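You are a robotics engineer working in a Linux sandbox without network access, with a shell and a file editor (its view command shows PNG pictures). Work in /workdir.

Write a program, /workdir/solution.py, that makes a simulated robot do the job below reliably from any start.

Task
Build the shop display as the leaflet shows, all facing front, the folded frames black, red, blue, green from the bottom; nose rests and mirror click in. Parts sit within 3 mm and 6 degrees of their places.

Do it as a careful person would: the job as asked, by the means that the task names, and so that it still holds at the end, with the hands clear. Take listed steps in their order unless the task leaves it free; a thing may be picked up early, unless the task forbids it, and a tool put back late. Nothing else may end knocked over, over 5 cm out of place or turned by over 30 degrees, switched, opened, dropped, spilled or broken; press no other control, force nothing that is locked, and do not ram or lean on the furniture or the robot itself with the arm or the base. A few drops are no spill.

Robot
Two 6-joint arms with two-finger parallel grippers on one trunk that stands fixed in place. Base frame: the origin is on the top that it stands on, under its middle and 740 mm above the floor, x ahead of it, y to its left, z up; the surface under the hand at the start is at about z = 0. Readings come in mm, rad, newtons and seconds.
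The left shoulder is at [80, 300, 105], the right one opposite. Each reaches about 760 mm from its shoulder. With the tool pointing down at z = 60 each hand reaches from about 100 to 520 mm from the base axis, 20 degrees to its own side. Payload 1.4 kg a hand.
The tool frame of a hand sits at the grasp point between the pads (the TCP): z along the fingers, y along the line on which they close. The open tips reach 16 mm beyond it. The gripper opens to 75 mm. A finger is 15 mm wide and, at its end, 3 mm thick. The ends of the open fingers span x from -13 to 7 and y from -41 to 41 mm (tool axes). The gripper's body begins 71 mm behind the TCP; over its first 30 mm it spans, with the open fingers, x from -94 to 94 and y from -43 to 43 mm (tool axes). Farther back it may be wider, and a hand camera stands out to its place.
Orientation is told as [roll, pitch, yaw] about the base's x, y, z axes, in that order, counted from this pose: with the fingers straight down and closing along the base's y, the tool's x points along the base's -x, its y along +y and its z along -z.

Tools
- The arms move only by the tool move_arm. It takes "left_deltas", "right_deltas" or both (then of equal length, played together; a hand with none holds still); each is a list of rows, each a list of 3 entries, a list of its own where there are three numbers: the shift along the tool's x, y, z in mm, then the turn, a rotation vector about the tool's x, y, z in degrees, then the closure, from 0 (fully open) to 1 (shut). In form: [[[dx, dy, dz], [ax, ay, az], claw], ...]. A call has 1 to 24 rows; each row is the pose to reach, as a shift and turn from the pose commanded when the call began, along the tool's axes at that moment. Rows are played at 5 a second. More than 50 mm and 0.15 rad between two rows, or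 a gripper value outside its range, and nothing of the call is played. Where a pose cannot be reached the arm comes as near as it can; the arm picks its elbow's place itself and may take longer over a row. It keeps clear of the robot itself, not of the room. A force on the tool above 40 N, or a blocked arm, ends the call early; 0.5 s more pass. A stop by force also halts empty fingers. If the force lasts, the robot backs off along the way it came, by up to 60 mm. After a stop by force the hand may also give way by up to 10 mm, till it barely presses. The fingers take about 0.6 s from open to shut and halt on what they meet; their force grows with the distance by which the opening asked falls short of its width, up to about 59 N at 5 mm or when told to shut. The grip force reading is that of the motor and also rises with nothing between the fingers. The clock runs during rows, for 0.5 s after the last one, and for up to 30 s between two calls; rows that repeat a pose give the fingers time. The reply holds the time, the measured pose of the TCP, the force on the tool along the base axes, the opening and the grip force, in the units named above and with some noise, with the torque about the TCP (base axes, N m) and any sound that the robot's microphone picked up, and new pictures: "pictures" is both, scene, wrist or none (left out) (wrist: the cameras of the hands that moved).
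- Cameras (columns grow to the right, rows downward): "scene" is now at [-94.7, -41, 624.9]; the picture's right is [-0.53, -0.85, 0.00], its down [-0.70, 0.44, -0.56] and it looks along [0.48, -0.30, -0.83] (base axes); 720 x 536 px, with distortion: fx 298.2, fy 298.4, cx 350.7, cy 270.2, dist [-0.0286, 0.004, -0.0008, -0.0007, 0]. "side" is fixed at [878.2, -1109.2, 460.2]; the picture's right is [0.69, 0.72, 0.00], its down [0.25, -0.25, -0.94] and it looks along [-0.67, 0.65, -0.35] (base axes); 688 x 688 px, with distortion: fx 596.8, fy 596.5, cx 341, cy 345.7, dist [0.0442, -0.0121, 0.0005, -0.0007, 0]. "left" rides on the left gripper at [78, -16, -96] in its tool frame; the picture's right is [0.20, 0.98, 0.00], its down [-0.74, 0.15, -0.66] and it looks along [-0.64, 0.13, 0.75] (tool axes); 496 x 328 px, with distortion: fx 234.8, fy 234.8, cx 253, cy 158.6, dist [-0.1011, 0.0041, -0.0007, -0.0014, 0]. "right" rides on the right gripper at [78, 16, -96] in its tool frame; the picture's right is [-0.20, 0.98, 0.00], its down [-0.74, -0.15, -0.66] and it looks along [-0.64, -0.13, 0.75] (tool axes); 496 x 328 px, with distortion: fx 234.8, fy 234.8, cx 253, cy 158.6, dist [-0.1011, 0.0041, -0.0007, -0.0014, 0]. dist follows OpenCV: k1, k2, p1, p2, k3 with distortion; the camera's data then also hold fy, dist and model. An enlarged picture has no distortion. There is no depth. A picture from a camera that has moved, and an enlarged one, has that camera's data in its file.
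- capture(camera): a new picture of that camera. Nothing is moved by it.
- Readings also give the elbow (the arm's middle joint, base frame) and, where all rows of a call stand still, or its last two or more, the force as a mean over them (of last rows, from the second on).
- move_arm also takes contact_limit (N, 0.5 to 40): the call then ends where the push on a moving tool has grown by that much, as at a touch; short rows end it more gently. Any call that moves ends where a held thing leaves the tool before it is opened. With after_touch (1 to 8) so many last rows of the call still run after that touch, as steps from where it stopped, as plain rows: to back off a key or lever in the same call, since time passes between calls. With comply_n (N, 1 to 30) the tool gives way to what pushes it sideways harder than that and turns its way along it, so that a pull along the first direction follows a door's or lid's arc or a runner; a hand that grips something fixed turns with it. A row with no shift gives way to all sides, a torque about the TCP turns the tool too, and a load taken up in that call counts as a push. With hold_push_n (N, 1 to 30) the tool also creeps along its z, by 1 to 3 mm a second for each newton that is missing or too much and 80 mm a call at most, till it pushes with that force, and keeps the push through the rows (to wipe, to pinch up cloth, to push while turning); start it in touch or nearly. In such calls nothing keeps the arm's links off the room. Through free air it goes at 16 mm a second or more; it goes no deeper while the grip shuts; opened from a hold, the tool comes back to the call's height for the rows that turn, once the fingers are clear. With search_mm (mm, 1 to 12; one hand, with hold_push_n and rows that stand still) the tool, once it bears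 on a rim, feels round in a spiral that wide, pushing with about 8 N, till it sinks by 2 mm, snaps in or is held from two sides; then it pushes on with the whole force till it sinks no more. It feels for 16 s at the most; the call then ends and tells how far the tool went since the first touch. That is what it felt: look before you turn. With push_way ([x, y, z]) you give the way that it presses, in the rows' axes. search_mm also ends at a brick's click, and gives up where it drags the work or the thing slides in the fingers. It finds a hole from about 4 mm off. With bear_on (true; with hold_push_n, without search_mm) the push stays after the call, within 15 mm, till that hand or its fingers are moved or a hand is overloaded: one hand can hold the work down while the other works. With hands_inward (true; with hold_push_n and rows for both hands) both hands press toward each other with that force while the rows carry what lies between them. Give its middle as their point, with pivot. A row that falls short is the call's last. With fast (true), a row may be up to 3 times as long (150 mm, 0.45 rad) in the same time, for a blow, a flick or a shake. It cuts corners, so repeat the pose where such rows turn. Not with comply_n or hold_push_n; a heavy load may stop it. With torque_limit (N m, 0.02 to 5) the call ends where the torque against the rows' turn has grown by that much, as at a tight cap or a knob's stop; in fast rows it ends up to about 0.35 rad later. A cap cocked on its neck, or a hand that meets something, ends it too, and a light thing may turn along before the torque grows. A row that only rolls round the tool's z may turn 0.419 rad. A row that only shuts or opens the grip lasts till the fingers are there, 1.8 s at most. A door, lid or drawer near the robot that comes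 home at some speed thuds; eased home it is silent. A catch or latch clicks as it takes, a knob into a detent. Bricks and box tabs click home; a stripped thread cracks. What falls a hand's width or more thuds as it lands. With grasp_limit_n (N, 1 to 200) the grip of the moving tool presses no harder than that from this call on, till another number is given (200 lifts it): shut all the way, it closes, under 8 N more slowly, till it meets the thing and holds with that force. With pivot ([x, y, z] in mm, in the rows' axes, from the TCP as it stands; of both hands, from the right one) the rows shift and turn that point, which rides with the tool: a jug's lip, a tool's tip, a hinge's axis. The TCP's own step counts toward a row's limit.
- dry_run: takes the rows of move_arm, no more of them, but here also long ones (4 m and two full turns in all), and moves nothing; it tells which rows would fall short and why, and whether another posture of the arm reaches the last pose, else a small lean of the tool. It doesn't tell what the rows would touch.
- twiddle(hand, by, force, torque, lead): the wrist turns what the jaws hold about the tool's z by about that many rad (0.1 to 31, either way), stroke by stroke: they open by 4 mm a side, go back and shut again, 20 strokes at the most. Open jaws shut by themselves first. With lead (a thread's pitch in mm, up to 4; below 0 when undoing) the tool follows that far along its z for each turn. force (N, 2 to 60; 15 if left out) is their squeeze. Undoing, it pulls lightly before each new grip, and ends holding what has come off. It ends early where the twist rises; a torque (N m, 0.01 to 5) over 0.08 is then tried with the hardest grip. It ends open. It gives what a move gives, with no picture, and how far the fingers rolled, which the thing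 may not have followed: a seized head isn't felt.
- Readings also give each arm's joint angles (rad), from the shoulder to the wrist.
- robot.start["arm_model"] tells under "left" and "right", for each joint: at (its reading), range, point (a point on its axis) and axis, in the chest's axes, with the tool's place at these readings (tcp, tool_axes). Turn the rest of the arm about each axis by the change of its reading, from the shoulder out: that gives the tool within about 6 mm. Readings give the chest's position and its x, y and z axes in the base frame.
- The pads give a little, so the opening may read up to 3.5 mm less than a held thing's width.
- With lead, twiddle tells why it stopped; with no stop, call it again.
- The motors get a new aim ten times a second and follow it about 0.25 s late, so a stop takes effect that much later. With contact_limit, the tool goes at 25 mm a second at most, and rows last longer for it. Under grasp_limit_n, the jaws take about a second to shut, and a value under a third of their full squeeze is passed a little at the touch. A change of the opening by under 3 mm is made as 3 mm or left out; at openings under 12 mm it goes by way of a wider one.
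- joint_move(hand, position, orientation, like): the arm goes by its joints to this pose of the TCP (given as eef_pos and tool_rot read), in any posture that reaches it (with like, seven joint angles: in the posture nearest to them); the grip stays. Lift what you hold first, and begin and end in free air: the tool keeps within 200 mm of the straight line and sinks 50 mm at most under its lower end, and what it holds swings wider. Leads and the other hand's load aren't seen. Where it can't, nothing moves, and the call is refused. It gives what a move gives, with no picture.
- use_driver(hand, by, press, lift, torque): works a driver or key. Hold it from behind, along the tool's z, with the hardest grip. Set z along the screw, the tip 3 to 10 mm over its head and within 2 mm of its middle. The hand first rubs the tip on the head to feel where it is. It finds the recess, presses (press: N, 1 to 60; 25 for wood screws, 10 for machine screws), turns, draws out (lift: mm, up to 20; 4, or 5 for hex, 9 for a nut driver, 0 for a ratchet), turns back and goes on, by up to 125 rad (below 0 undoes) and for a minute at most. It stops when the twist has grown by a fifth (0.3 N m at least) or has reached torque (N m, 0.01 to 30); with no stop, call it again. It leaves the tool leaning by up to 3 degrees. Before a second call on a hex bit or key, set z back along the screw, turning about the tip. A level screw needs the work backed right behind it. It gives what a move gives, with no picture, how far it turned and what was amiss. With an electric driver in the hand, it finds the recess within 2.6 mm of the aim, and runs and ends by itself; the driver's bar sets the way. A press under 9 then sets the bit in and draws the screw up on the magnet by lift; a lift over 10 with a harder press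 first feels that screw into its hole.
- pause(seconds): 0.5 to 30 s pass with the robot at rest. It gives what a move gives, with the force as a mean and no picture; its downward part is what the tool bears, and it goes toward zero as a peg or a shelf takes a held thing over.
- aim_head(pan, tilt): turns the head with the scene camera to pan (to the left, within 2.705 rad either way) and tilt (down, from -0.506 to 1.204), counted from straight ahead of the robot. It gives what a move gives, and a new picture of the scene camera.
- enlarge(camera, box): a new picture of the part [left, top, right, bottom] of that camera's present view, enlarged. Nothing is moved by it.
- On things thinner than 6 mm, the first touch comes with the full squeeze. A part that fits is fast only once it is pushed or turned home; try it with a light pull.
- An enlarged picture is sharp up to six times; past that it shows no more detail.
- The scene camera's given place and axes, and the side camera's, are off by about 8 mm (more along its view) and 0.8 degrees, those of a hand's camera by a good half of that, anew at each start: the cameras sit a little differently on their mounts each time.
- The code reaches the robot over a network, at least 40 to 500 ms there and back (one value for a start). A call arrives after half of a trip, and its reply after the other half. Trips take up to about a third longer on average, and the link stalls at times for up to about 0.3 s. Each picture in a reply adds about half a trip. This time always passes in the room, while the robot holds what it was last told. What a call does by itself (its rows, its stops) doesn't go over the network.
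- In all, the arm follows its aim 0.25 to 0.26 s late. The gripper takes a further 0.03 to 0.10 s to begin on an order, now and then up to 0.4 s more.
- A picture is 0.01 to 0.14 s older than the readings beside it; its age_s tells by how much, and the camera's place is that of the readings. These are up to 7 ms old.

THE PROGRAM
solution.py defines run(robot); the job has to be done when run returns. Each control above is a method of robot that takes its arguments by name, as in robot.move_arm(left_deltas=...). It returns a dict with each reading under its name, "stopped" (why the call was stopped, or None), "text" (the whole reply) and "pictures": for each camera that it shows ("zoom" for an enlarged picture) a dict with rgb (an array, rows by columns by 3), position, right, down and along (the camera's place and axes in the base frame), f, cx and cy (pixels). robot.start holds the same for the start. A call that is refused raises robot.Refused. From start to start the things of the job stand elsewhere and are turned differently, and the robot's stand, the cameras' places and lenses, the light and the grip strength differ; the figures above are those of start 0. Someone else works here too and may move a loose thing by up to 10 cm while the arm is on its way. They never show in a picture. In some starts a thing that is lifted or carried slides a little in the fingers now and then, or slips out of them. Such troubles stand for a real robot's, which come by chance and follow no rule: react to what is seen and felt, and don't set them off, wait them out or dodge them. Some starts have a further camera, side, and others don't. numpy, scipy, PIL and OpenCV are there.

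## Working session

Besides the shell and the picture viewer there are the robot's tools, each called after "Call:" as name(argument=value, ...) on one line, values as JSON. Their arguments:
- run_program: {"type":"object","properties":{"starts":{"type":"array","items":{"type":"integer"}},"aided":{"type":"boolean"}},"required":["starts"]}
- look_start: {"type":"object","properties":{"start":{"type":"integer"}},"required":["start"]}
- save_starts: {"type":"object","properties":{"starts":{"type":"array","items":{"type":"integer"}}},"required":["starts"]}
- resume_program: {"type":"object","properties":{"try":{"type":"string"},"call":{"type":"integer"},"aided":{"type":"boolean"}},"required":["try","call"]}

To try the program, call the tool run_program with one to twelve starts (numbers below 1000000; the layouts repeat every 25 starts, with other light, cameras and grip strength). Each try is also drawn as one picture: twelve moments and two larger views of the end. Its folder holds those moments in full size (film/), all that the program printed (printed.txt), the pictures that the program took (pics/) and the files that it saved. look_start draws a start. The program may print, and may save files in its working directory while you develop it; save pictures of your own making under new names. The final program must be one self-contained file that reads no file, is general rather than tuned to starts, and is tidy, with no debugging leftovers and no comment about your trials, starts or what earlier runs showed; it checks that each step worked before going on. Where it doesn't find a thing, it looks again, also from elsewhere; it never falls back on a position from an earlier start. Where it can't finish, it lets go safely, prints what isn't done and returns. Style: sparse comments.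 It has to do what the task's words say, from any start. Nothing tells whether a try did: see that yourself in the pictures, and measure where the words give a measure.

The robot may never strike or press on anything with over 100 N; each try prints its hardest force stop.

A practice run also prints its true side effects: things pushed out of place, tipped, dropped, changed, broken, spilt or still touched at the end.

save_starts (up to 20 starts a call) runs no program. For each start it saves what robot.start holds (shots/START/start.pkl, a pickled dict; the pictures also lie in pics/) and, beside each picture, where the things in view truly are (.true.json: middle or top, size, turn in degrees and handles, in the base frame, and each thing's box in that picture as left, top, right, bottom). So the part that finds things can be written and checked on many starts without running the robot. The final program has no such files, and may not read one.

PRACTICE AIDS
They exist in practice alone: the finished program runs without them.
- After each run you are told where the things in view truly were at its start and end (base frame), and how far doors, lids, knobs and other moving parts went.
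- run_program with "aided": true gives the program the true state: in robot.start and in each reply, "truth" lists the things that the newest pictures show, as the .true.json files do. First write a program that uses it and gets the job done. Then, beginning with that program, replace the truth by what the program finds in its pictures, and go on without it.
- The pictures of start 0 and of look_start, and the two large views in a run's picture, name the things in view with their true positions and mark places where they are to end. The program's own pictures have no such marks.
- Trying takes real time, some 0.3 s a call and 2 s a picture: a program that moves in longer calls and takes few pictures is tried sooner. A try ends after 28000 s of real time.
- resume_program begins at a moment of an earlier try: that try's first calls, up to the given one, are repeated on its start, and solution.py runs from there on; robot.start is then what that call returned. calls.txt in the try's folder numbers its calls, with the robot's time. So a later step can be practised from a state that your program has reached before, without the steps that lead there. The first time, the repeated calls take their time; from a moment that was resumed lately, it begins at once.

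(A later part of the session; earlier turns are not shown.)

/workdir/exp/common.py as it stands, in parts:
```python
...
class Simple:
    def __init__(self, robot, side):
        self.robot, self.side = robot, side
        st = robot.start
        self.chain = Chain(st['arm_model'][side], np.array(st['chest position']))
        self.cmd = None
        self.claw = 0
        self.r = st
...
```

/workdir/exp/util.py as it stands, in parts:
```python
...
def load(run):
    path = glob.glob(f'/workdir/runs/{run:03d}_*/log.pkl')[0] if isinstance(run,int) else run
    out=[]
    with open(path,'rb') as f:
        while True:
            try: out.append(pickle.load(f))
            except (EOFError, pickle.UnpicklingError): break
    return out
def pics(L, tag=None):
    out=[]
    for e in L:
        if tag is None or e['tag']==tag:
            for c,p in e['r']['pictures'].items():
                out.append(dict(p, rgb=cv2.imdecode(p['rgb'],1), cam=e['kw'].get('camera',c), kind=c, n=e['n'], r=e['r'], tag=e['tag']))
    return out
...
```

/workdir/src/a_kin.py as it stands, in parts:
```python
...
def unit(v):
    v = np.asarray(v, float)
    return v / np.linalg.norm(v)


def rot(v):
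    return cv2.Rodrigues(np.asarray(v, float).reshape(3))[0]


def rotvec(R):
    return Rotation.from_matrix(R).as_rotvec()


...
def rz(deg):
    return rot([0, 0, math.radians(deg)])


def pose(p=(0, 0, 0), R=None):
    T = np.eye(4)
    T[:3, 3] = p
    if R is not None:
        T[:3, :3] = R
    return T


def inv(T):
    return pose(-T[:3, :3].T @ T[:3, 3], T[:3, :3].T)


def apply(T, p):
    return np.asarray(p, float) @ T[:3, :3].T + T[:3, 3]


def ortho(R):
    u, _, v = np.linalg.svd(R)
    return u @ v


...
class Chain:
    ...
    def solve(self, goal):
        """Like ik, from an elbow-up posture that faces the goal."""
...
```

View /workdir/tmp/m.png

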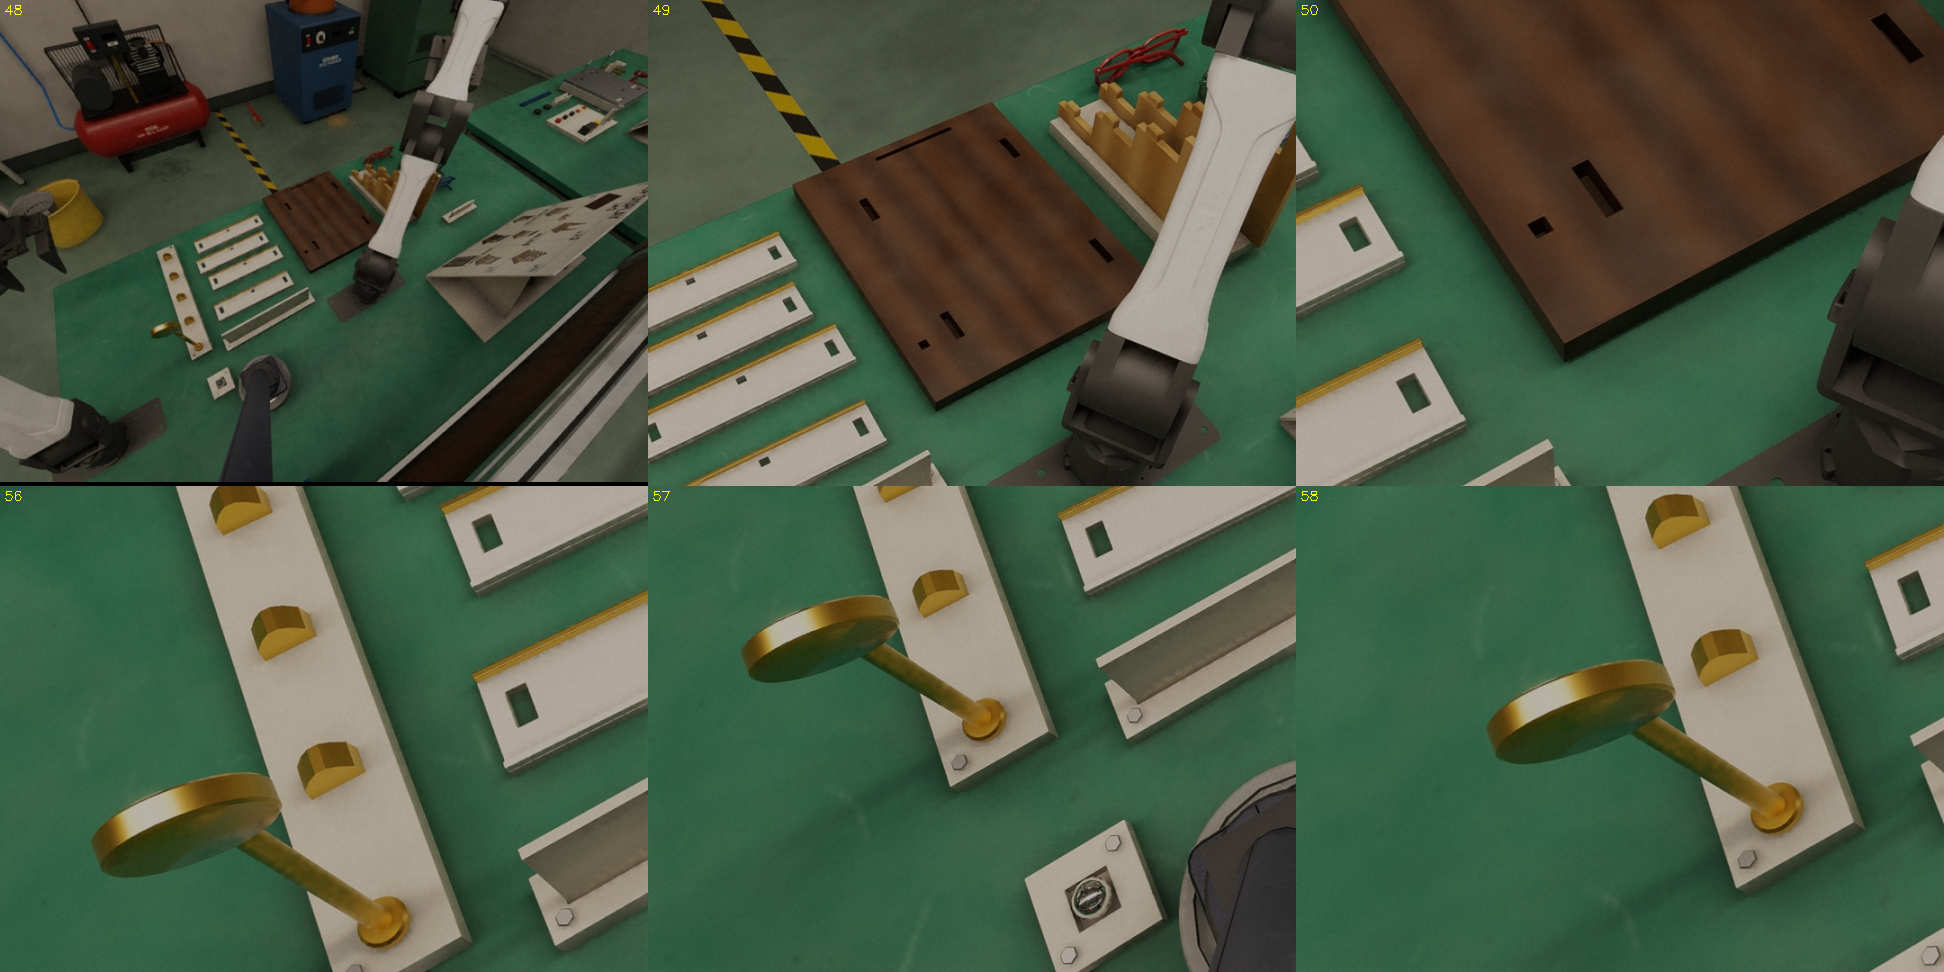

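View /workdir/tmp/m2.png

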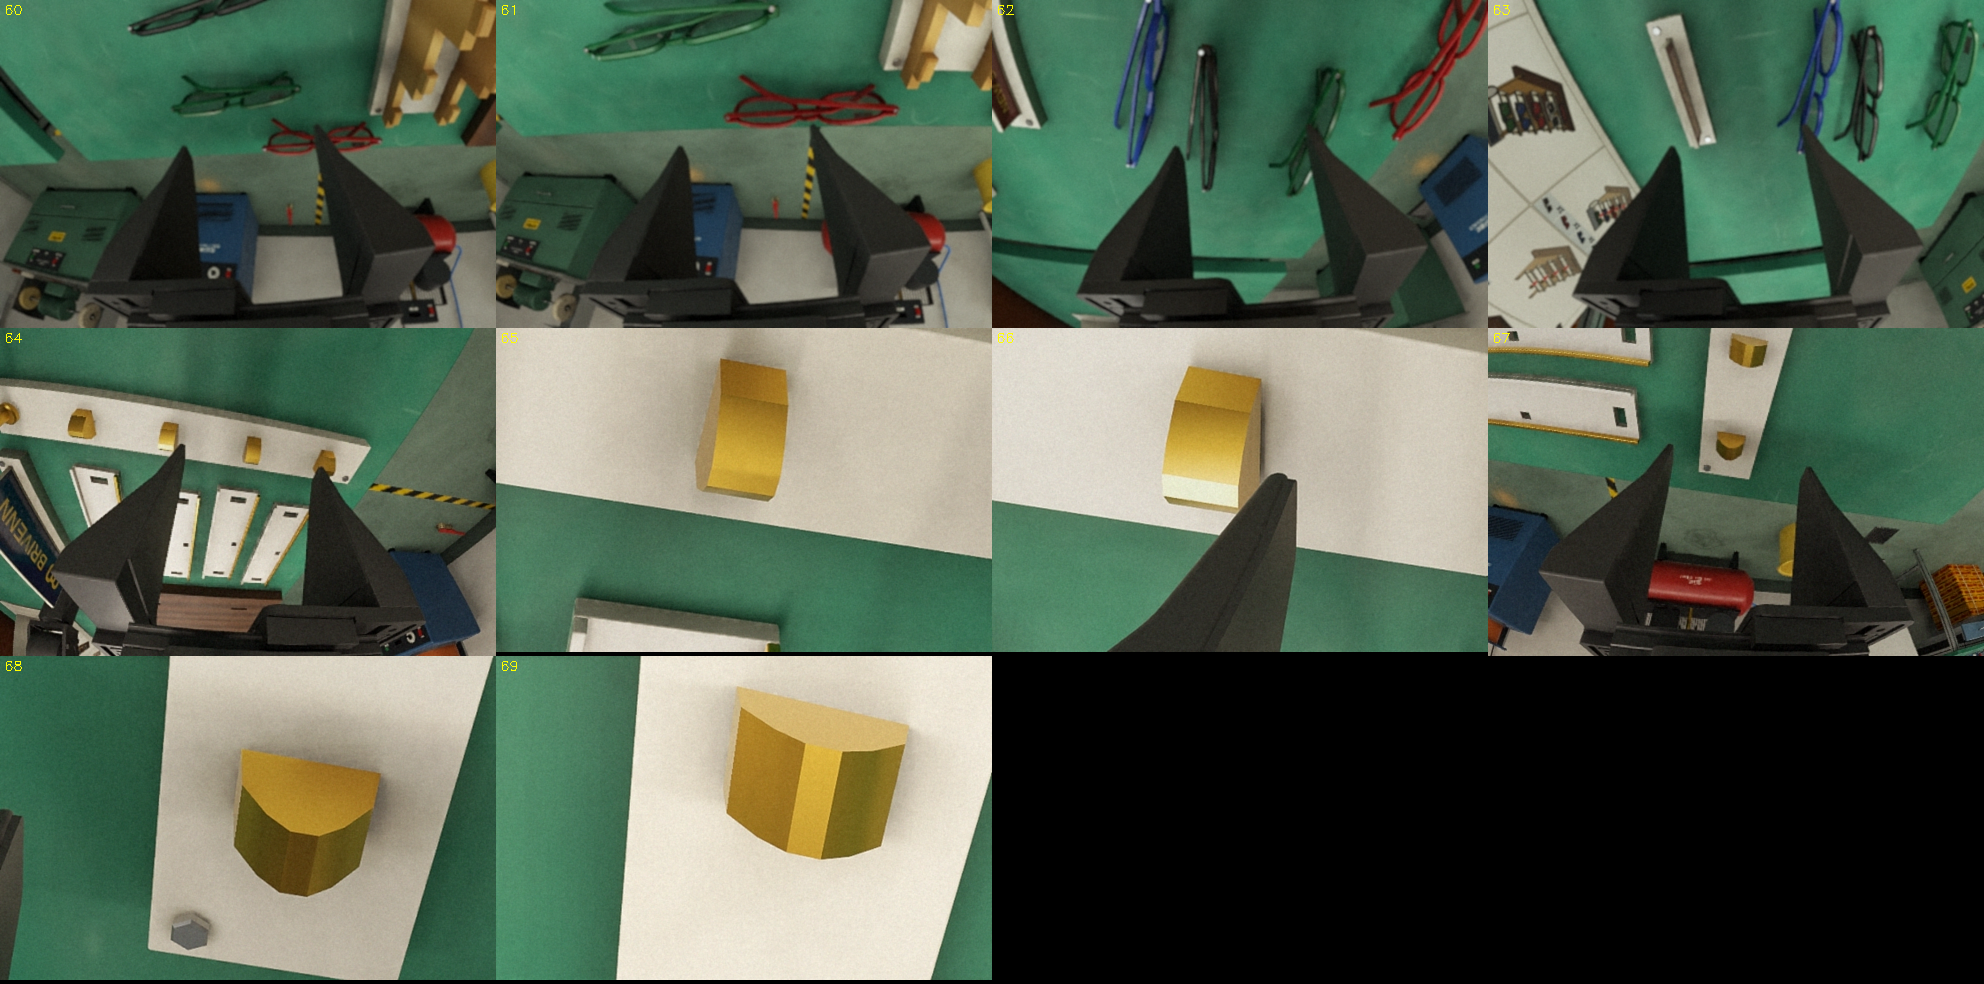

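View /workdir/tmp/m3.png

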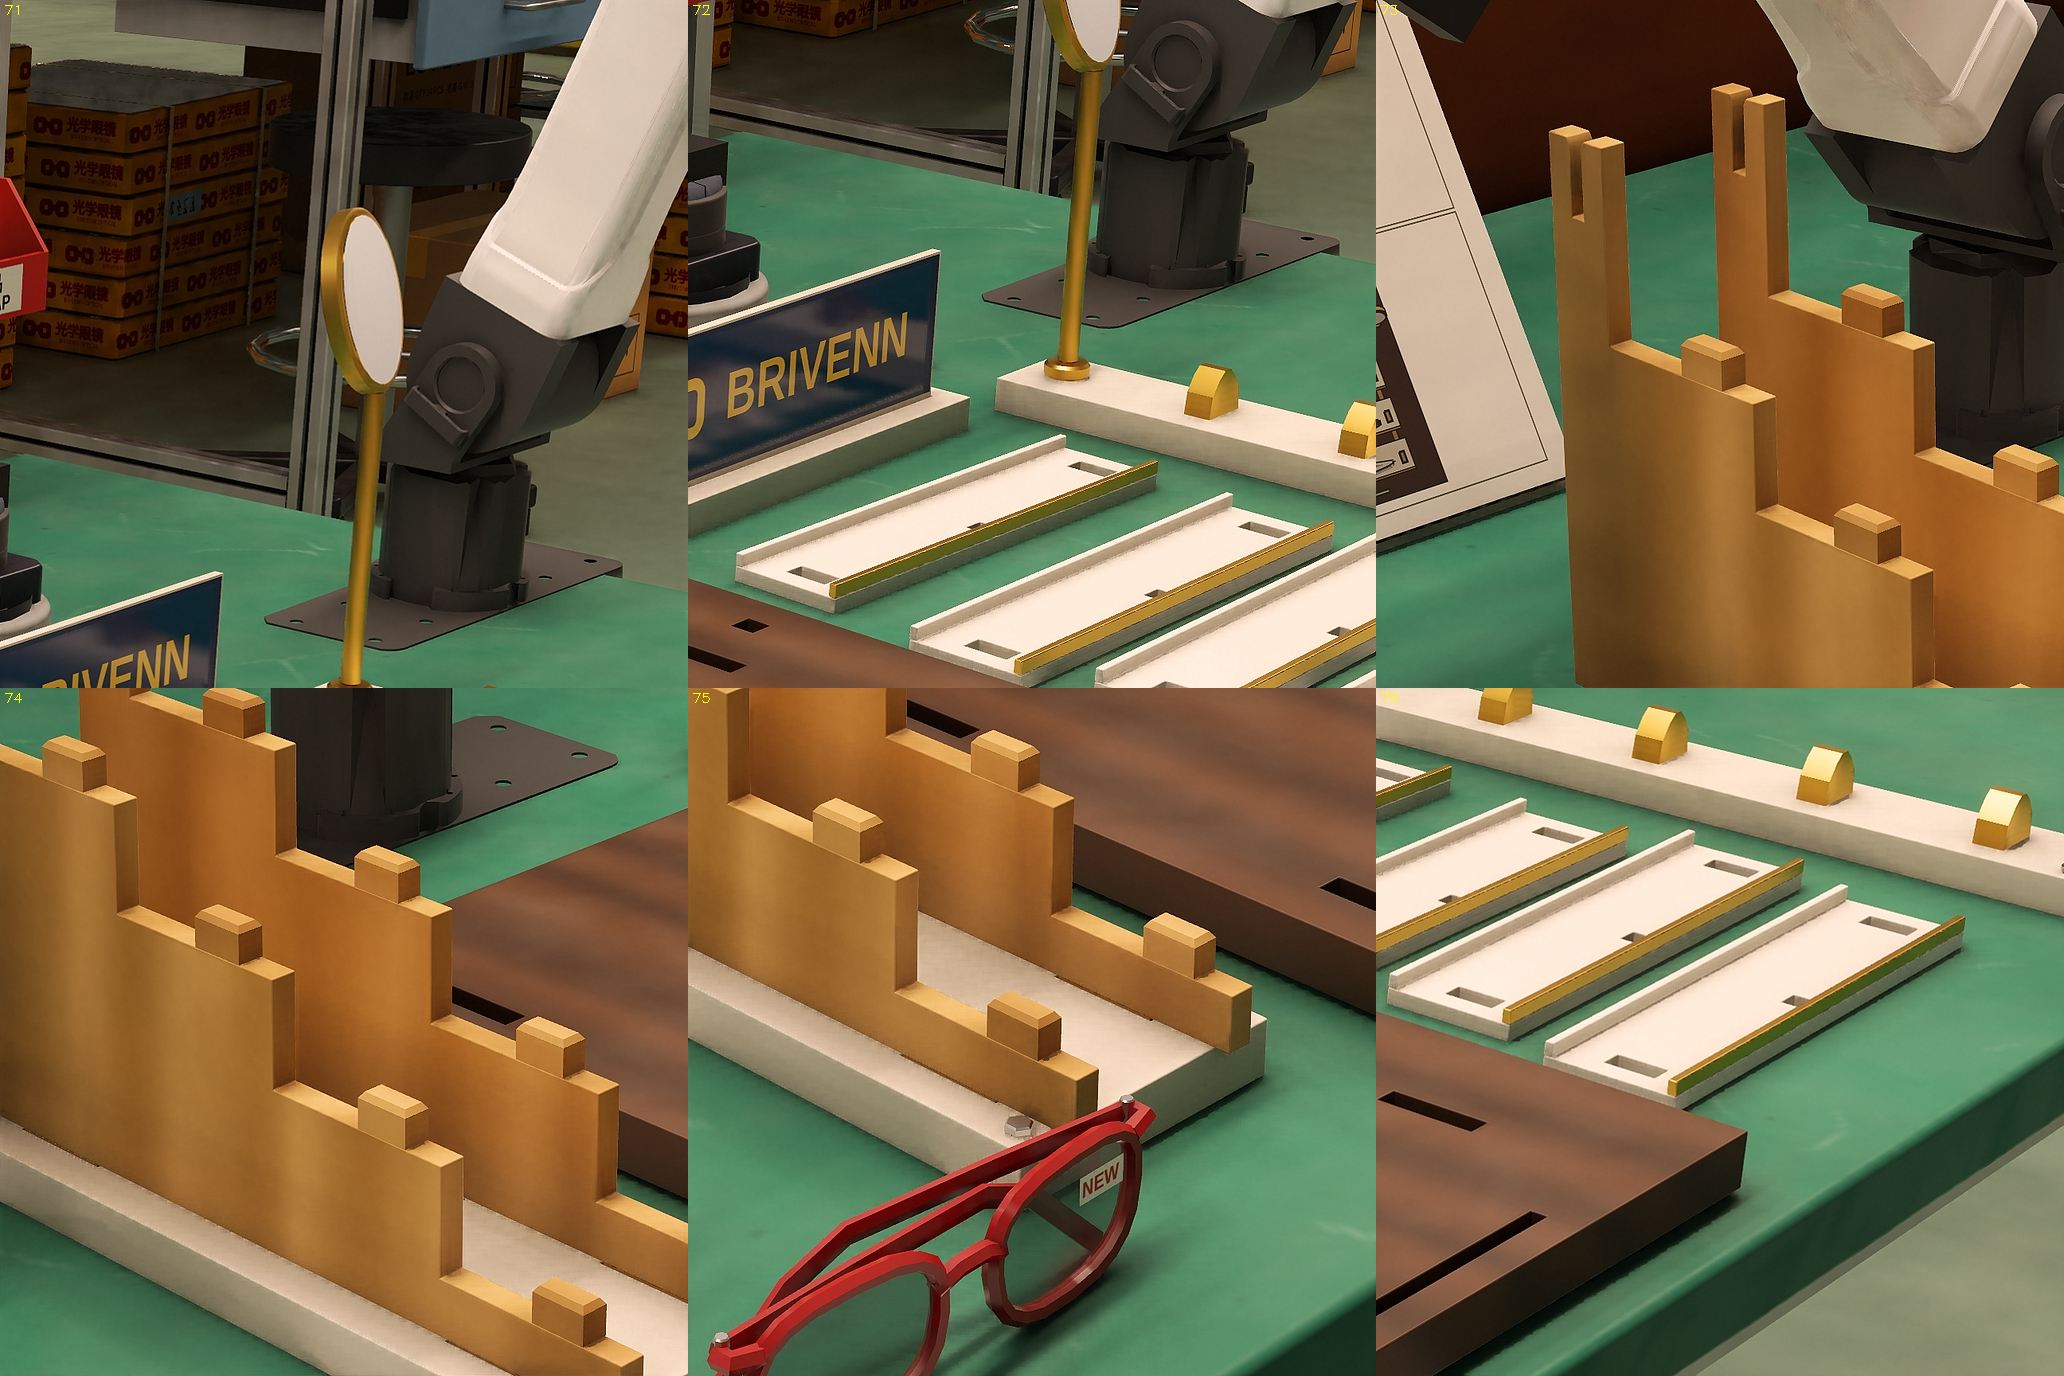

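```bash
cd /workdir; cat > src/b_vision.py <<'E'


# ---------------------------------------------------------------- solids and scenes

class Paint:
    """Rough colour of a material on level and on upright faces."""

    def __init__(self, top, side, creases=True, edges=True):
        self.top, self.side = np.array(top, float), np.array(side, float)
        self.creases, self.edges = creases, edges


BENCH = Paint((55, 130, 95), (55, 130, 95))
WHITE = Paint((220, 218, 210), (135, 135, 125))
WALNUT = Paint((110, 72, 52), (35, 22, 15))
BEECH = Paint((220, 170, 90), (150, 103, 40))
BRASS = Paint((195, 150, 45), (160, 120, 35), creases=False)
FINGER = Paint((48, 48, 48), (42, 42, 42), creases=False)
UNKNOWN = Paint((0, 0, 0), (0, 0, 0), edges=False)


class Solid:
    """Convex body between two outlines with equally many corners."""

    def __init__(self, a, b, paint):
        a, b = np.array(a, float), np.array(b, float)
        n = len(a)
        a1, b1 = np.roll(a, -1, 0), np.roll(b, -1, 0)
        normals = np.vstack([np.cross(b1 - a, b - a1), np.cross(a - a[0], a1 - a[0]).sum(0),
                             np.cross(b - b[0], b1 - b[0]).sum(0)])
        normals /= np.linalg.norm(normals, axis=1, keepdims=True)
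        on = np.vstack([(a + b + a1 + b1) / 4, a.mean(0), b.mean(0)])
        self.corners = np.vstack([a, b])
        self.centre = self.corners.mean(0)
        normals *= np.sign(((on - self.centre) * normals).sum(1))[:, None]
        self.normals, self.offsets = normals, (normals * on).sum(1)
        self.radius = np.linalg.norm(self.corners - self.centre, axis=1).max()
        i = np.arange(n)
        self.edges = np.concatenate([np.stack(e, 1) for e in ((a, a1), (b, b1), (a, b))])
        self.sides = np.concatenate([np.c_[i, i * 0 + n], np.c_[i, i * 0 + n + 1], np.c_[i, i - 1] % n])
        self.paint = paint


def block(x0, x1, y0, y1, z0, z1, paint, inset0=0.0, inset1=0.0):
    def ring(z, d):
        return [(x0 + d, y0 + d, z), (x1 - d, y0 + d, z), (x1 - d, y1 - d, z), (x0 + d, y1 - d, z)]
    return Solid(ring(z0, inset0), ring(z1, inset1), paint)


def prism(outline, axis, lo, hi, paint):
    return Solid(np.insert(np.array(outline, float), axis, lo, 1), np.insert(np.array(outline, float), axis, hi, 1), paint)


def rod(p, q, radius, paint, n=12, up=(0.3, 0.5, 0.8)):
    """Prism from p to q; radius may be a pair (across, along up)."""
    p, q = np.array(p, float), np.array(q, float)
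    u = unit(np.cross(q - p, up))
    v = unit(np.cross(u, q - p))
    a = (np.arange(n) + 0.5) * 2 * math.pi / n
    ru, rv = np.broadcast_to(radius, 2) / math.cos(math.pi / n)
    ring = np.outer(np.cos(a) * ru, u) + np.outer(np.sin(a) * rv, v)
    return Solid(p + ring, q + ring, paint)


def pierced(x0, x1, y0, y1, z0, z1, holes, paint):
    """Slab with holes (x0, x1, y0, y1) whose spans along y do not overlap unless they are equal."""
    solids, y = [], y0
    for span in sorted({h[2:] for h in holes}):
        solids.append(block(x0, x1, y, span[0], z0, z1, paint))
        x = x0
        for h in sorted(h for h in holes if h[2:] == span):
            solids.append(block(x, h[0], *span, z0, z1, paint))
            x = h[1]
        solids.append(block(x, x1, *span, z0, z1, paint))
        y = span[1]
    return solids + [block(x0, x1, y, y1, z0, z1, paint)]


class Shape:
    """Union of convex solids, packed for ray casting."""

    def __init__(self, solids):
        self.solids = solids
        most = max(len(s.normals) for s in solids)
        fill = [np.minimum(np.arange(most), len(s.normals) - 1) for s in solids]
        self.normals = np.array([s.normals[i] for s, i in zip(solids, fill)])
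        self.offsets = np.array([s.offsets[i] for s, i in zip(solids, fill)])
        self.centres = np.array([s.centre for s in solids])
        self.radii = np.array([s.radius for s in solids])
        self.top = np.array([s.paint.top for s in solids])
        self.side = np.array([s.paint.side for s in solids])
        self.creases = np.array([s.paint.creases for s in solids])
        self.known = np.array([s.paint.edges for s in solids])
        self.edges = np.concatenate([s.edges for s in solids])
        self.edge_normals = np.concatenate([s.normals[s.sides] for s in solids])
        self.edge_known = np.concatenate([np.full(len(s.edges), s.paint.edges) for s in solids])
        self.corners = np.concatenate([s.corners for s in solids])
        self.low, self.high = self.corners.min(0), self.corners.max(0)

    def cast(self, origin, rays):
        """Distance, solid and face normal of the first hit of each unit ray."""
        depth, solid, normal = np.full(len(rays), np.inf), np.zeros(len(rays), int), np.zeros((len(rays), 3))
        with np.errstate(divide='ignore', invalid='ignore'):
            a, b = (self.low - origin) / rays, (self.high - origin) / rays
            near = np.flatnonzero(np.maximum(np.minimum(a, b).max(1), 0) <= np.maximum(a, b).min(1))
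            to = self.centres - origin
            along = rays[near] @ to.T
            i, s = np.nonzero(((to ** 2).sum(1) - along ** 2 < self.radii ** 2) & (along > -self.radii))
            i = near[i]
            slope = np.einsum('pmk,pk->pm', self.normals[s], rays[i])
            t = (self.offsets - self.normals @ origin)[s] / slope
        enter = np.where(slope < 0, t, -np.inf)
        face = enter.argmax(1)
        first = enter[np.arange(len(i)), face]
        hit = np.flatnonzero((first > 1) & (first <= np.where(slope >= 0, t, np.inf).min(1)))
        hit = hit[np.argsort(-first[hit])]
        depth[i[hit]], solid[i[hit]], normal[i[hit]] = first[hit], s[hit], self.normals[s[hit], face[hit]]
        return depth, solid, normal

    def clearance(self, points):
        """Lower bound of each point's distance from the shape, negative inside."""
        return (np.einsum('smk,pk->psm', self.normals, points) - self.offsets).max(2).min(1)


def spread(shift, turn):
    """Covariance of a pose from its deviations in mm and degrees."""
    return np.diag(np.r_[np.broadcast_to(shift, 3), np.radians(np.broadcast_to(turn, 3))] ** 2)


def step_of(A, B):
    """Shift and turn from pose A to pose B in A's axes."""
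    D = inv(A) @ B
    return np.r_[D[:3, 3], rotvec(D[:3, :3])]


def moved(T, d):
    return T @ pose(d[:3], rot(d[3:]))


class Node:
    """A rigid thing with an uncertain pose relative to its parent."""

    def __init__(self, name, shape=None, T=None, parent=None, cov=None):
        self.name, self.shape = name, shape
        self.T, self.parent, self.cov = np.eye(4) if T is None else T, parent, cov

    def world(self):
        return self.T if self.parent is None else self.parent.world() @ self.T

    def line(self):
        return [self] + (self.parent.line() if self.parent else [])

    def attach(self, parent, cov=None):
        W = self.world()
        self.parent, self.T = parent, W if parent is None else inv(parent.world()) @ W
        if cov is not None:
            self.cov = cov


def trace(bodies, origin, rays):
    """What each ray meets first: distance, body (-1 for the bench), expected colour, and what is known of it."""
    with np.errstate(divide='ignore'):
        depth = np.where(rays[:, 2] < 0, -origin[2] / rays[:, 2], 1e4) + 3
    which, colour = np.full(len(rays), -1), np.tile(BENCH.top, (len(rays), 1))
    known, creases = np.ones(len(rays), bool), np.ones(len(rays), bool)
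    for k, body in enumerate(bodies):
        W, shape = body.world(), body.shape
        d, solid, normal = shape.cast(apply(inv(W), origin), rays @ W[:3, :3])
        i = np.flatnonzero(d < depth)
        s = solid[i]
        lit = np.clip(normal[i] @ W[2, :3], -0.3, 1)[:, None]
        depth[i], which[i], known[i], creases[i] = d[i], k, shape.known[s], shape.creases[s]
        colour[i] = shape.side[s] + lit * (shape.top[s] - shape.side[s])
    return depth, which, colour, known, creases


# ---------------------------------------------------------------- pictures and pose fitting

def camera_pose(picture):
    return pose(picture['position'], ortho(np.array([picture['right'], picture['down'], picture['along']]).T))


class View:
    """A picture together with the node of the camera that took it."""

    def __init__(self, picture, camera):
        self.camera = camera
        self.rgb = picture['rgb']
        self.smooth = cv2.GaussianBlur(self.rgb.astype(np.float32), (0, 0), 0.8)
        self.size = np.array(self.rgb.shape[1::-1])
        self.f = np.array([picture['f'], picture.get('fy', picture['f'])])
        self.centre = np.array([picture['cx'], picture['cy']]) - PIXEL_MIDDLE
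        self.dist = np.array(picture.get('dist', np.zeros(5)), float)

    def project(self, points):
        """Pixel positions and depths of points in the base frame."""
        p = apply(inv(self.camera.world()), points)
        z = np.maximum(p[..., 2], 1.0)
        x, y = p[..., 0] / z, p[..., 1] / z
        k1, k2, p1, p2, _ = self.dist
        r2 = np.minimum(x * x + y * y, 3.5)
        s = 1 + k1 * r2 + k2 * r2 * r2
        uv = np.stack([x * s + 2 * p1 * x * y + p2 * (r2 + 2 * x * x), y * s + p1 * (r2 + 2 * y * y) + 2 * p2 * x * y], -1)
        return uv * self.f + self.centre, p[..., 2]

    def rays(self, uv):
        goal = (uv - self.centre) / self.f
        p = goal.copy()
        k1, k2, p1, p2, _ = self.dist
        for _ in range(12 if self.dist.any() else 0):
            x, y = p.T
            r2 = np.minimum(x * x + y * y, 3.5)
            drift = np.c_[2 * p1 * x * y + p2 * (r2 + 2 * x * x), p1 * (r2 + 2 * y * y) + 2 * p2 * x * y]
            p = (goal - drift) / (1 + k1 * r2 + k2 * r2 * r2)[:, None]
        d = np.c_[p, np.ones(len(p))] @ self.camera.world()[:3, :3].T
        return d / np.linalg.norm(d, axis=1, keepdims=True)

    def inside(self, points, margin=3):
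        uv, z = self.project(points)
        return (z > 15) & (uv > margin).all(-1) & (uv < self.size - 1 - margin).all(-1)

    def read(self, uv, image=None):
        uv = uv.astype(np.float32)
        return cv2.remap(self.smooth if image is None else image, uv[..., 0], uv[..., 1], cv2.INTER_LINEAR,
                         borderMode=cv2.BORDER_REPLICATE)


PIXEL_MIDDLE = 0.5


def tone(rgb):
    return np.log(rgb + 30.0)


class Marks:
    """Points on the edges of one body that a view should show, with the colours expected beside them."""

    def __init__(self, view, body, bodies, spacing):
        self.view, self.body = view, body
        W, shape, eye = body.world(), body.shape, view.camera.world()[:3, 3]
        facing = np.einsum('ejk,ek->ej', shape.edge_normals, apply(inv(W), eye) - shape.edges.mean(1))
        edge = np.flatnonzero((facing.max(1) > 0) & shape.edge_known)
        ends, z = view.project(apply(W, shape.edges[edge]))
        length = np.linalg.norm(ends[:, 1] - ends[:, 0], axis=1)
        count = np.where((z.max(1) > 15) & (length > 2.5), np.clip(np.round(length / spacing), 1, 250), 0).astype(int)
        share = (np.arange(count.sum()) - np.repeat(np.cumsum(count) - count, count) + 0.5) / np.repeat(count, count)
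        self.edge, self.share = np.repeat(edge, count), share
        self.keep(view.inside(apply(W, self.local())))
        points = apply(W, self.local())
        along = np.diff(shape.edges[self.edge], axis=1)[:, 0] @ W[:3, :3].T
        self.uv, z = view.project(points)
        tangent = view.project(points + 0.1 * along / np.linalg.norm(along, axis=1, keepdims=True))[0] - self.uv
        self.normal = tangent[:, ::-1] * [1, -1] / np.maximum(np.linalg.norm(tangent, axis=1, keepdims=True), 1e-9)
        self.scale = z / view.f[0]
        n = len(points)
        rays = view.rays(np.concatenate([self.uv + k * self.normal for k in (-0.02, 0.02, -2, 2, -5, 5)]))
        depth, which, colour, known, creases = (v.reshape(6, n, *v.shape[1:]) for v in trace(bodies, eye, rays))
        own = which == bodies.index(body)
        touches = own[:2] & (np.abs(depth[:2] - np.linalg.norm(points - eye, axis=1)) < 0.6)
        sheer = np.linalg.norm(tone(colour[1]) - tone(colour[0]), axis=1)
        self.contrast = tone(colour[3]) - tone(colour[2])
        self.change = colour[3] - colour[2]
        steady = np.linalg.norm(tone(colour[2:4]) - tone(colour[:2]), axis=2).max(0) < 0.5 * sheer
        soft = own[:2].all(0) & ~creases[:2].any(0) & (np.linalg.norm(self.contrast, axis=1) < 0.5)
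        self.keep(touches.any(0) & (sheer > 0.22) & steady & known.all(0) & ~soft)

    def keep(self, mask):
        for name in ('edge', 'share', 'uv', 'normal', 'scale', 'contrast', 'change'):
            if hasattr(self, name):
                setattr(self, name, getattr(self, name)[mask])

    def local(self, shape=None):
        ends = (shape or self.body.shape).edges[self.edge]
        return ends[:, 0] + self.share[:, None] * (ends[:, 1] - ends[:, 0])

    def offsets(self, shape=None):
        """How far each mark has moved across its edge since it was laid, in pixels."""
        return ((self.view.project(apply(self.body.world(), self.local(shape)))[0] - self.uv) * self.normal).sum(1)

    def jacobian(self, free):
        points = apply(self.body.world(), self.local())
        uv = self.view.project(points)[0]
        g = np.stack([((self.view.project(points + 0.01 * e)[0] - uv) * self.normal).sum(1) / 0.01 for e in np.eye(3)], 1)
        J = np.zeros((len(points), 6 * len(free)))
        for k, node in enumerate(free):
            sign = (node in self.body.line()) - (node in self.view.camera.line())
            if sign:
                W = node.world()
                J[:, 6 * k:6 * k + 6] = sign * np.c_[g @ W[:3, :3], np.cross(points - W[:3, 3], g) @ W[:3, :3]]
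        return J

    def scan(self, reach):
        """How well the picture bears out each mark at every offset, and the best-placed offset near each."""
        s = np.arange(-reach - 2, reach + 3)
        line = self.uv[:, None] + s[None, :, None] * self.normal[:, None]
        tangent = (self.normal[:, ::-1] * [1, -1])[:, None]
        profile = sum(self.view.read(line + k * tangent) for k in (-1.5, 0, 1.5)) / 3
        seen = tone(profile[:, 4:]) - tone(profile[:, :-4])
        want = np.linalg.norm(self.contrast, axis=1, keepdims=True)
        part = np.einsum('nsc,nc->ns', seen, self.contrast) / want
        match = np.clip(part / np.maximum(np.linalg.norm(seen, axis=2), 1e-6), 0, 1)
        quality = np.clip((part - 0.04) / (0.35 * want), 0, 1) * match ** 3
        slope = np.einsum('nsc,nc->ns', profile[:, 2:] - profile[:, :-2], self.change)
        before, here, after = slope[:, :-2], slope[:, 1:-1], slope[:, 2:]
        peak = (here >= before) & (here > after) & (here > 0) & ((line[:, 2:-2] > 1) & (line[:, 2:-2] < self.view.size - 2)).all(2)
        fine = np.clip(0.5 * (before - after) / np.minimum(before - 2 * here + after, -1e-6), -0.5, 0.5)
        return quality * peak, s[2:-2] + fine * peak


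class Fit:
    """Moves the free nodes, within their uncertainty, till the edges of the bodies match the views."""

    def __init__(self, views, bodies, shown, free):
        self.views, self.bodies, self.shown, self.free = views, bodies, shown, free
        self.start = [node.T.copy() for node in free]
        self.prior = np.zeros((6 * len(free), 6 * len(free)))
        for k, node in enumerate(free):
            self.prior[6 * k:6 * k + 6, 6 * k:6 * k + 6] = np.linalg.inv(node.cov)
        self.cov = np.linalg.inv(self.prior)
        self.marks, self.support, self.score = [], {}, 0.0

    def drift(self):
        return np.concatenate([step_of(T, node.T) for T, node in zip(self.start, self.free)])

    def shift(self, x):
        for k, node in enumerate(self.free):
            node.T = moved(node.T, x[6 * k:6 * k + 6])

    def undo(self):
        for T, node in zip(self.start, self.free):
            node.T = T.copy()

    def lay(self, spacing, views=None):
        marks = (Marks(v, b, self.bodies, spacing) for v in views or self.views for b in self.shown
                 if v.project(apply(b.world(), b.shape.corners))[1].max() > 15)
        self.marks = [m for m in marks if len(m.edge)]
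        return sum(len(m.edge) for m in self.marks) > 5

    def search(self, views=None, tries=1500):
        """Stochastic search of the whole uncertainty for the pose that most edges bear out."""
        if not self.lay(9, views):
            return
        J = np.vstack([m.jacobian(self.free) for m in self.marks])
        width = np.sqrt(np.einsum('ni,ij,nj->n', J, self.cov, J))
        reach = int(np.clip(3 * np.percentile(width, 90), 6, 90))
        quality = np.vstack([m.scan(reach)[0] for m in self.marks]).astype(np.float32)
        rng = np.random.default_rng(len(J))
        pick = rng.permutation(len(J))[:500]
        J, quality, width = J[pick], quality[pick], np.median(width)
        root, drift, s = np.linalg.cholesky(self.cov), self.drift(), np.arange(-reach, reach + 1)
        size, best = 1.0, np.zeros((1, len(drift)))
        blur = max(width / 4, 1.2)
        while True:
            field = quality.copy()
            for k in range(1, int(2.5 * blur) + 1):
                near = np.float32(math.exp(-0.5 * (k / blur) ** 2))
                field[:, k:] = np.maximum(field[:, k:], near * quality[:, :-k])
                field[:, :-k] = np.maximum(field[:, :-k], near * quality[:, k:])
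            for _ in range(2):
                x = best[rng.integers(len(best), size=tries)] + size * rng.standard_normal((tries, len(drift))) @ root.T
                x[:len(best)] = best
                at = np.clip(np.rint(x @ J.T).astype(np.int32) + reach, 0, len(s) - 1)
                score = field[np.arange(len(J)), at].sum(1) - 0.5 * np.einsum('ti,ti->t', (x + drift) @ self.prior, x + drift)
                best = x[np.argsort(-score)[:tries // 40]]
                size *= 0.7
            if blur <= 1.2:
                break
            blur = max(blur * 0.6, 1.2)
        self.shift(best[0])

    def refine(self, reach=8, spacing=7, views=None):
        """Robust least squares on the nearest fitting edges."""
        self.support, self.score = {}, 0.0
        if not self.lay(spacing, views):
            return
        quality, where = (np.vstack(v) for v in zip(*[m.scan(reach) for m in self.marks]))
        J = np.vstack([m.jacobian(self.free) for m in self.marks])
        drift, x = self.drift(), np.zeros(J.shape[1])
        for blur in np.geomspace(reach / 2, 0.8, 9):
            miss = where - (J @ x)[:, None]
            like = quality / (1 + (miss / blur) ** 2) ** 2
            at = np.arange(len(J)), like.argmax(1)
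            weight = like[at] / max(blur, 1.2) ** 2
            info = J.T @ (J * weight[:, None]) + self.prior
            x = np.linalg.solve(info, J.T @ (weight * where[at]) - self.prior @ drift)
        self.shift(x)
        self.cov = np.linalg.inv(info)
        good = (quality[at] > 0.25) & (np.abs(where[at] - J @ x) < 1.3)
        self.score = float(like[at].sum())
        first = 0
        for m in self.marks:
            span = slice(first, first + len(m.edge))
            m.good, m.found, m.weight = good[span], where[at][span], weight[span]
            met, laid = self.support.get(m.body, (0, 0))
            self.support[m.body] = met + int(m.good.sum()), laid + len(m.good)
            first = span.stop

    def share(self, *bodies):
        """Share of the expected edge points of these bodies (or of all) that were found."""
        met, laid = np.sum([self.support.get(b, (0, 0)) for b in bodies or self.shown], 0)
        return met / max(laid, 12)

    def own_cov(self, node):
        k = 6 * self.free.index(node)
        return self.cov[k:k + 6, k:k + 6]
E
cat > src/c_parts.py <<'E'


# ---------------------------------------------------------------- the parts (mm; x to the front, z up)

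def around(c, size):
    return c - size / 2, c + size / 2


def plinth_shape(g):
    holes = [around(x, g['mort_l']) + around(y, g['mort_w']) for x in (g['mort_x0'], g['mort_x1']) for y in (-g['mort_y'], g['mort_y'])]
    holes.append(around(g['slot_x'], g['slot_w']) + around(0, g['slot_l']))
    holes.append(around(g['sock_x'], g['sock_w']) + around(g['sock_y'], g['sock_w']))
    floor = Paint((40, 28, 22), WALNUT.side)
    return Shape(pierced(-145, 145, -120, 120, -12, 0, holes, WALNUT) + [block(-145, 145, -120, 120, -20, -12, floor)])


def shelf_shape(g):
    holes = [around(g['sh_hx'], g['sh_hl']) + around(y, g['sh_hw']) for y in (-g['sh_hy'], g['sh_hy'])]
    holes.append(around(g['sh_px'], g['sh_pl']) + around(0, g['sh_pw']))
    t = g['sh_t']
    return Shape(pierced(-22, 22, -96, 96, 0, t, holes, WHITE) + [
        block(-22, -22 + g['lip_b'], -96, 96, t, g['lip_bh'], WHITE), block(22 - g['lip_f'], 22, -96, 96, t, g['lip_fh'], BRASS)])


def panel_shape(g):
    solids = []
    x = g['p_front']
    for k in range(4):
        top = g['p_z0'] + k * g['p_rise']
        solids.append(block(x - g['p_run'], x, -4, 4, 0, top, BEECH))
        span = around(g['t_x0'] - k * g['p_run'], g['t_l']) + around(0, g['t_w'])
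        solids += [block(*span, top, top + g['t_h'], BEECH), block(*span, top + g['t_h'], top + g['t_h'] + g['t_c'], BEECH, 0, g['t_i'])]
        x -= g['p_run']
    back, top, foot = g['p_back'], g['p_top'], g['n_z']
    a, b = around(g['n_x'], g['n_w'])
    c = g['n_c']
    solids += [block(back, x, -4, 4, 0, foot, BEECH),
               prism([(back, foot), (a, foot), (a, top - c), (a - c, top), (back, top)], 1, -4, 4, BEECH),
               prism([(x, foot), (b, foot), (b, top - c), (b + c, top), (x, top)], 1, -4, 4, BEECH)]
    for x in (g['f_x0'], g['f_x1']):
        span = around(x, g['f_l']) + around(0, 8)
        solids += [block(*span, -g['f_h'] + 2, 0, BEECH), block(*span, -g['f_h'], -g['f_h'] + 2, BEECH, 2)]
    return Shape(solids)
E
cat > exp/vis.py <<'E'
from util import *
exec(open('/workdir/src/b_vision.py').read())
exec(open('/workdir/src/c_parts.py').read())
def rectify(view, origin, ex, ey, w, h, res):
    """picture on the plane origin + a*ex + b*ey, a in w, b in h"""
    a,b=np.meshgrid(np.arange(w[0],w[1],res),np.arange(h[0],h[1],res))
    P=np.array(origin)+a[...,None]*np.array(ex)+b[...,None]*np.array(ey)
    uv,_=view.project(P)
    im=cv2.remap(view.rgb,uv[...,0].astype('f4'),uv[...,1].astype('f4'),cv2.INTER_CUBIC)
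    return im
def grid(im,w,h,res,step=10,lab=2):
    im=im.copy()
    ov=im.copy()
    for a in np.arange(np.ceil(w[0]/step)*step,w[1],step):
        x=int(round((a-w[0])/res)); cv2.line(ov,(x,0),(x,im.shape[0]),(0,255,255),1)
    for b in np.arange(np.ceil(h[0]/step)*step,h[1],step):
        y=int(round((b-h[0])/res)); cv2.line(ov,(0,y),(im.shape[1],y),(0,255,255),1)
    im=cv2.addWeighted(im,0.75,ov,0.25,0)
    for a in np.arange(np.ceil(w[0]/step/lab)*step*lab,w[1],step*lab):
        cv2.putText(im,'%g'%a,(int((a-w[0])/res)-8,10),0,0.35,(255,255,255),1)
    for b in np.arange(np.ceil(h[0]/step/lab)*step*lab,h[1],step*lab):
        cv2.putText(im,'%g'%b,(0,int((b-h[0])/res)+4),0,0.35,(255,255,255),1)
    return im
def overlay(view, fit=None, scale=1, marks=None):
    im=cv2.resize(view.rgb,None,fx=scale,fy=scale,interpolation=cv2.INTER_CUBIC)
    for m in (marks if marks is not None else fit.marks):
        if m.view is not view: continue
        uv=view.project(apply(m.body.world(),m.local()))[0]
        good=getattr(m,'good',np.ones(len(uv),bool))
        for p,g in zip(uv,good):
            cv2.circle(im,tuple(np.round(((p+0.5)*scale-0.5)*16).astype(int)),16,(0,255,255) if g else (255,0,255),-1,cv2.LINE_AA,4)
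    return im
def wire(view, bodies, scale=1, im=None, col=(255,0,255)):
    if im is None: im=cv2.resize(view.rgb,None,fx=scale,fy=scale,interpolation=cv2.INTER_CUBIC)
    for b in bodies:
        E=apply(b.world(),b.shape.edges)
        t=np.linspace(0,1,7)[None,:,None]
        P=E[:,:1]*(1-t)+E[:,1:]*t
        uv,z=view.project(P)
        for l,zz in zip(uv,z):
            if zz.min()>10 and np.abs(l).max()<5000: cv2.polylines(im,[np.round(((l+0.5)*scale-0.5)*16).astype(np.int32)],False,col,1,cv2.LINE_AA,4)
    return im
E
cd exp; cat > g1.py <<'E'
from vis import *
L=load(4)
P={p['n']:p for p in pics(L)}
pl=Node('pl',Shape([block(-145,145,-120,120,-20,0,WALNUT)]),pose([316,-324,20]))
sh=[Node('sh',Shape([block(-22,22,-96,96,0,5,WHITE)]),pose([x,y,0],rz(a)),cov=spread([1,1,.01],[.01,.01,.5])) for x,y,a in ((193,-58,-2),(274,-72,-1),(336,-60,0),(400,-73,0))]
cam=Node('head',None,camera_pose(P[48]),cov=spread(8,0.8))
V=[View(P[n],cam) for n in (49,50,51,52,53,54)]
f=Fit(V,[pl]+sh,[pl]+sh,[cam])
f.search(V[:1]); f.refine(views=V[:1]); f.refine(); f.refine(4)
print(f.drift()*[1,1,1,57,57,57], f.share())
w,h=(-150,150),(-125,125)
a=grid(rectify(V[0],[316,-324,20],[1,0,0],[0,1,0],w,h,0.3),w,h,0.3)
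w,h=(-30,30),(-100,100)
b=grid(rectify(V[5],[274,-72,5],rz(-1)[:,0],rz(-1)[:,1],w,h,0.24),w,h,0.24,5)
cam2=Node('side',None,camera_pose(P[71]),cov=spread(8,0.8))
V2=[View(P[n],cam2) for n in (72,74,75,76,73,71)]
f=Fit(V2,[pl]+sh,[pl]+sh,[cam2])
f.search(); f.refine(); f.refine(4)
print(f.drift()*[1,1,1,57,57,57], f.share())
w,h=(-135,135),(-185,0)
c=grid(np.max([rectify(v,[283,-562,0],[1,0,0],[0,0,-1],w,h,0.3) for v in V2[1:3]+V2[4:5]],0),w,h,0.3)
cv2.imwrite('/workdir/tmp/m.png',np.hstack([cv2.copyMakeBorder(i,0,840-i.shape[0],0,0,0) for i in (a,b,c)])[:,:,::-1])
E
time python3 g1.py
```

```text
[13.79  7.6   4.44 -0.38 -0.45 -1.12] 0.7879917184265011
[ 4.04  5.76  0.46 -0.41 -0.47  0.06] 0.3792298716452742
real	0m1.382s
user	0m1.489s
sys	0m0.314s
```

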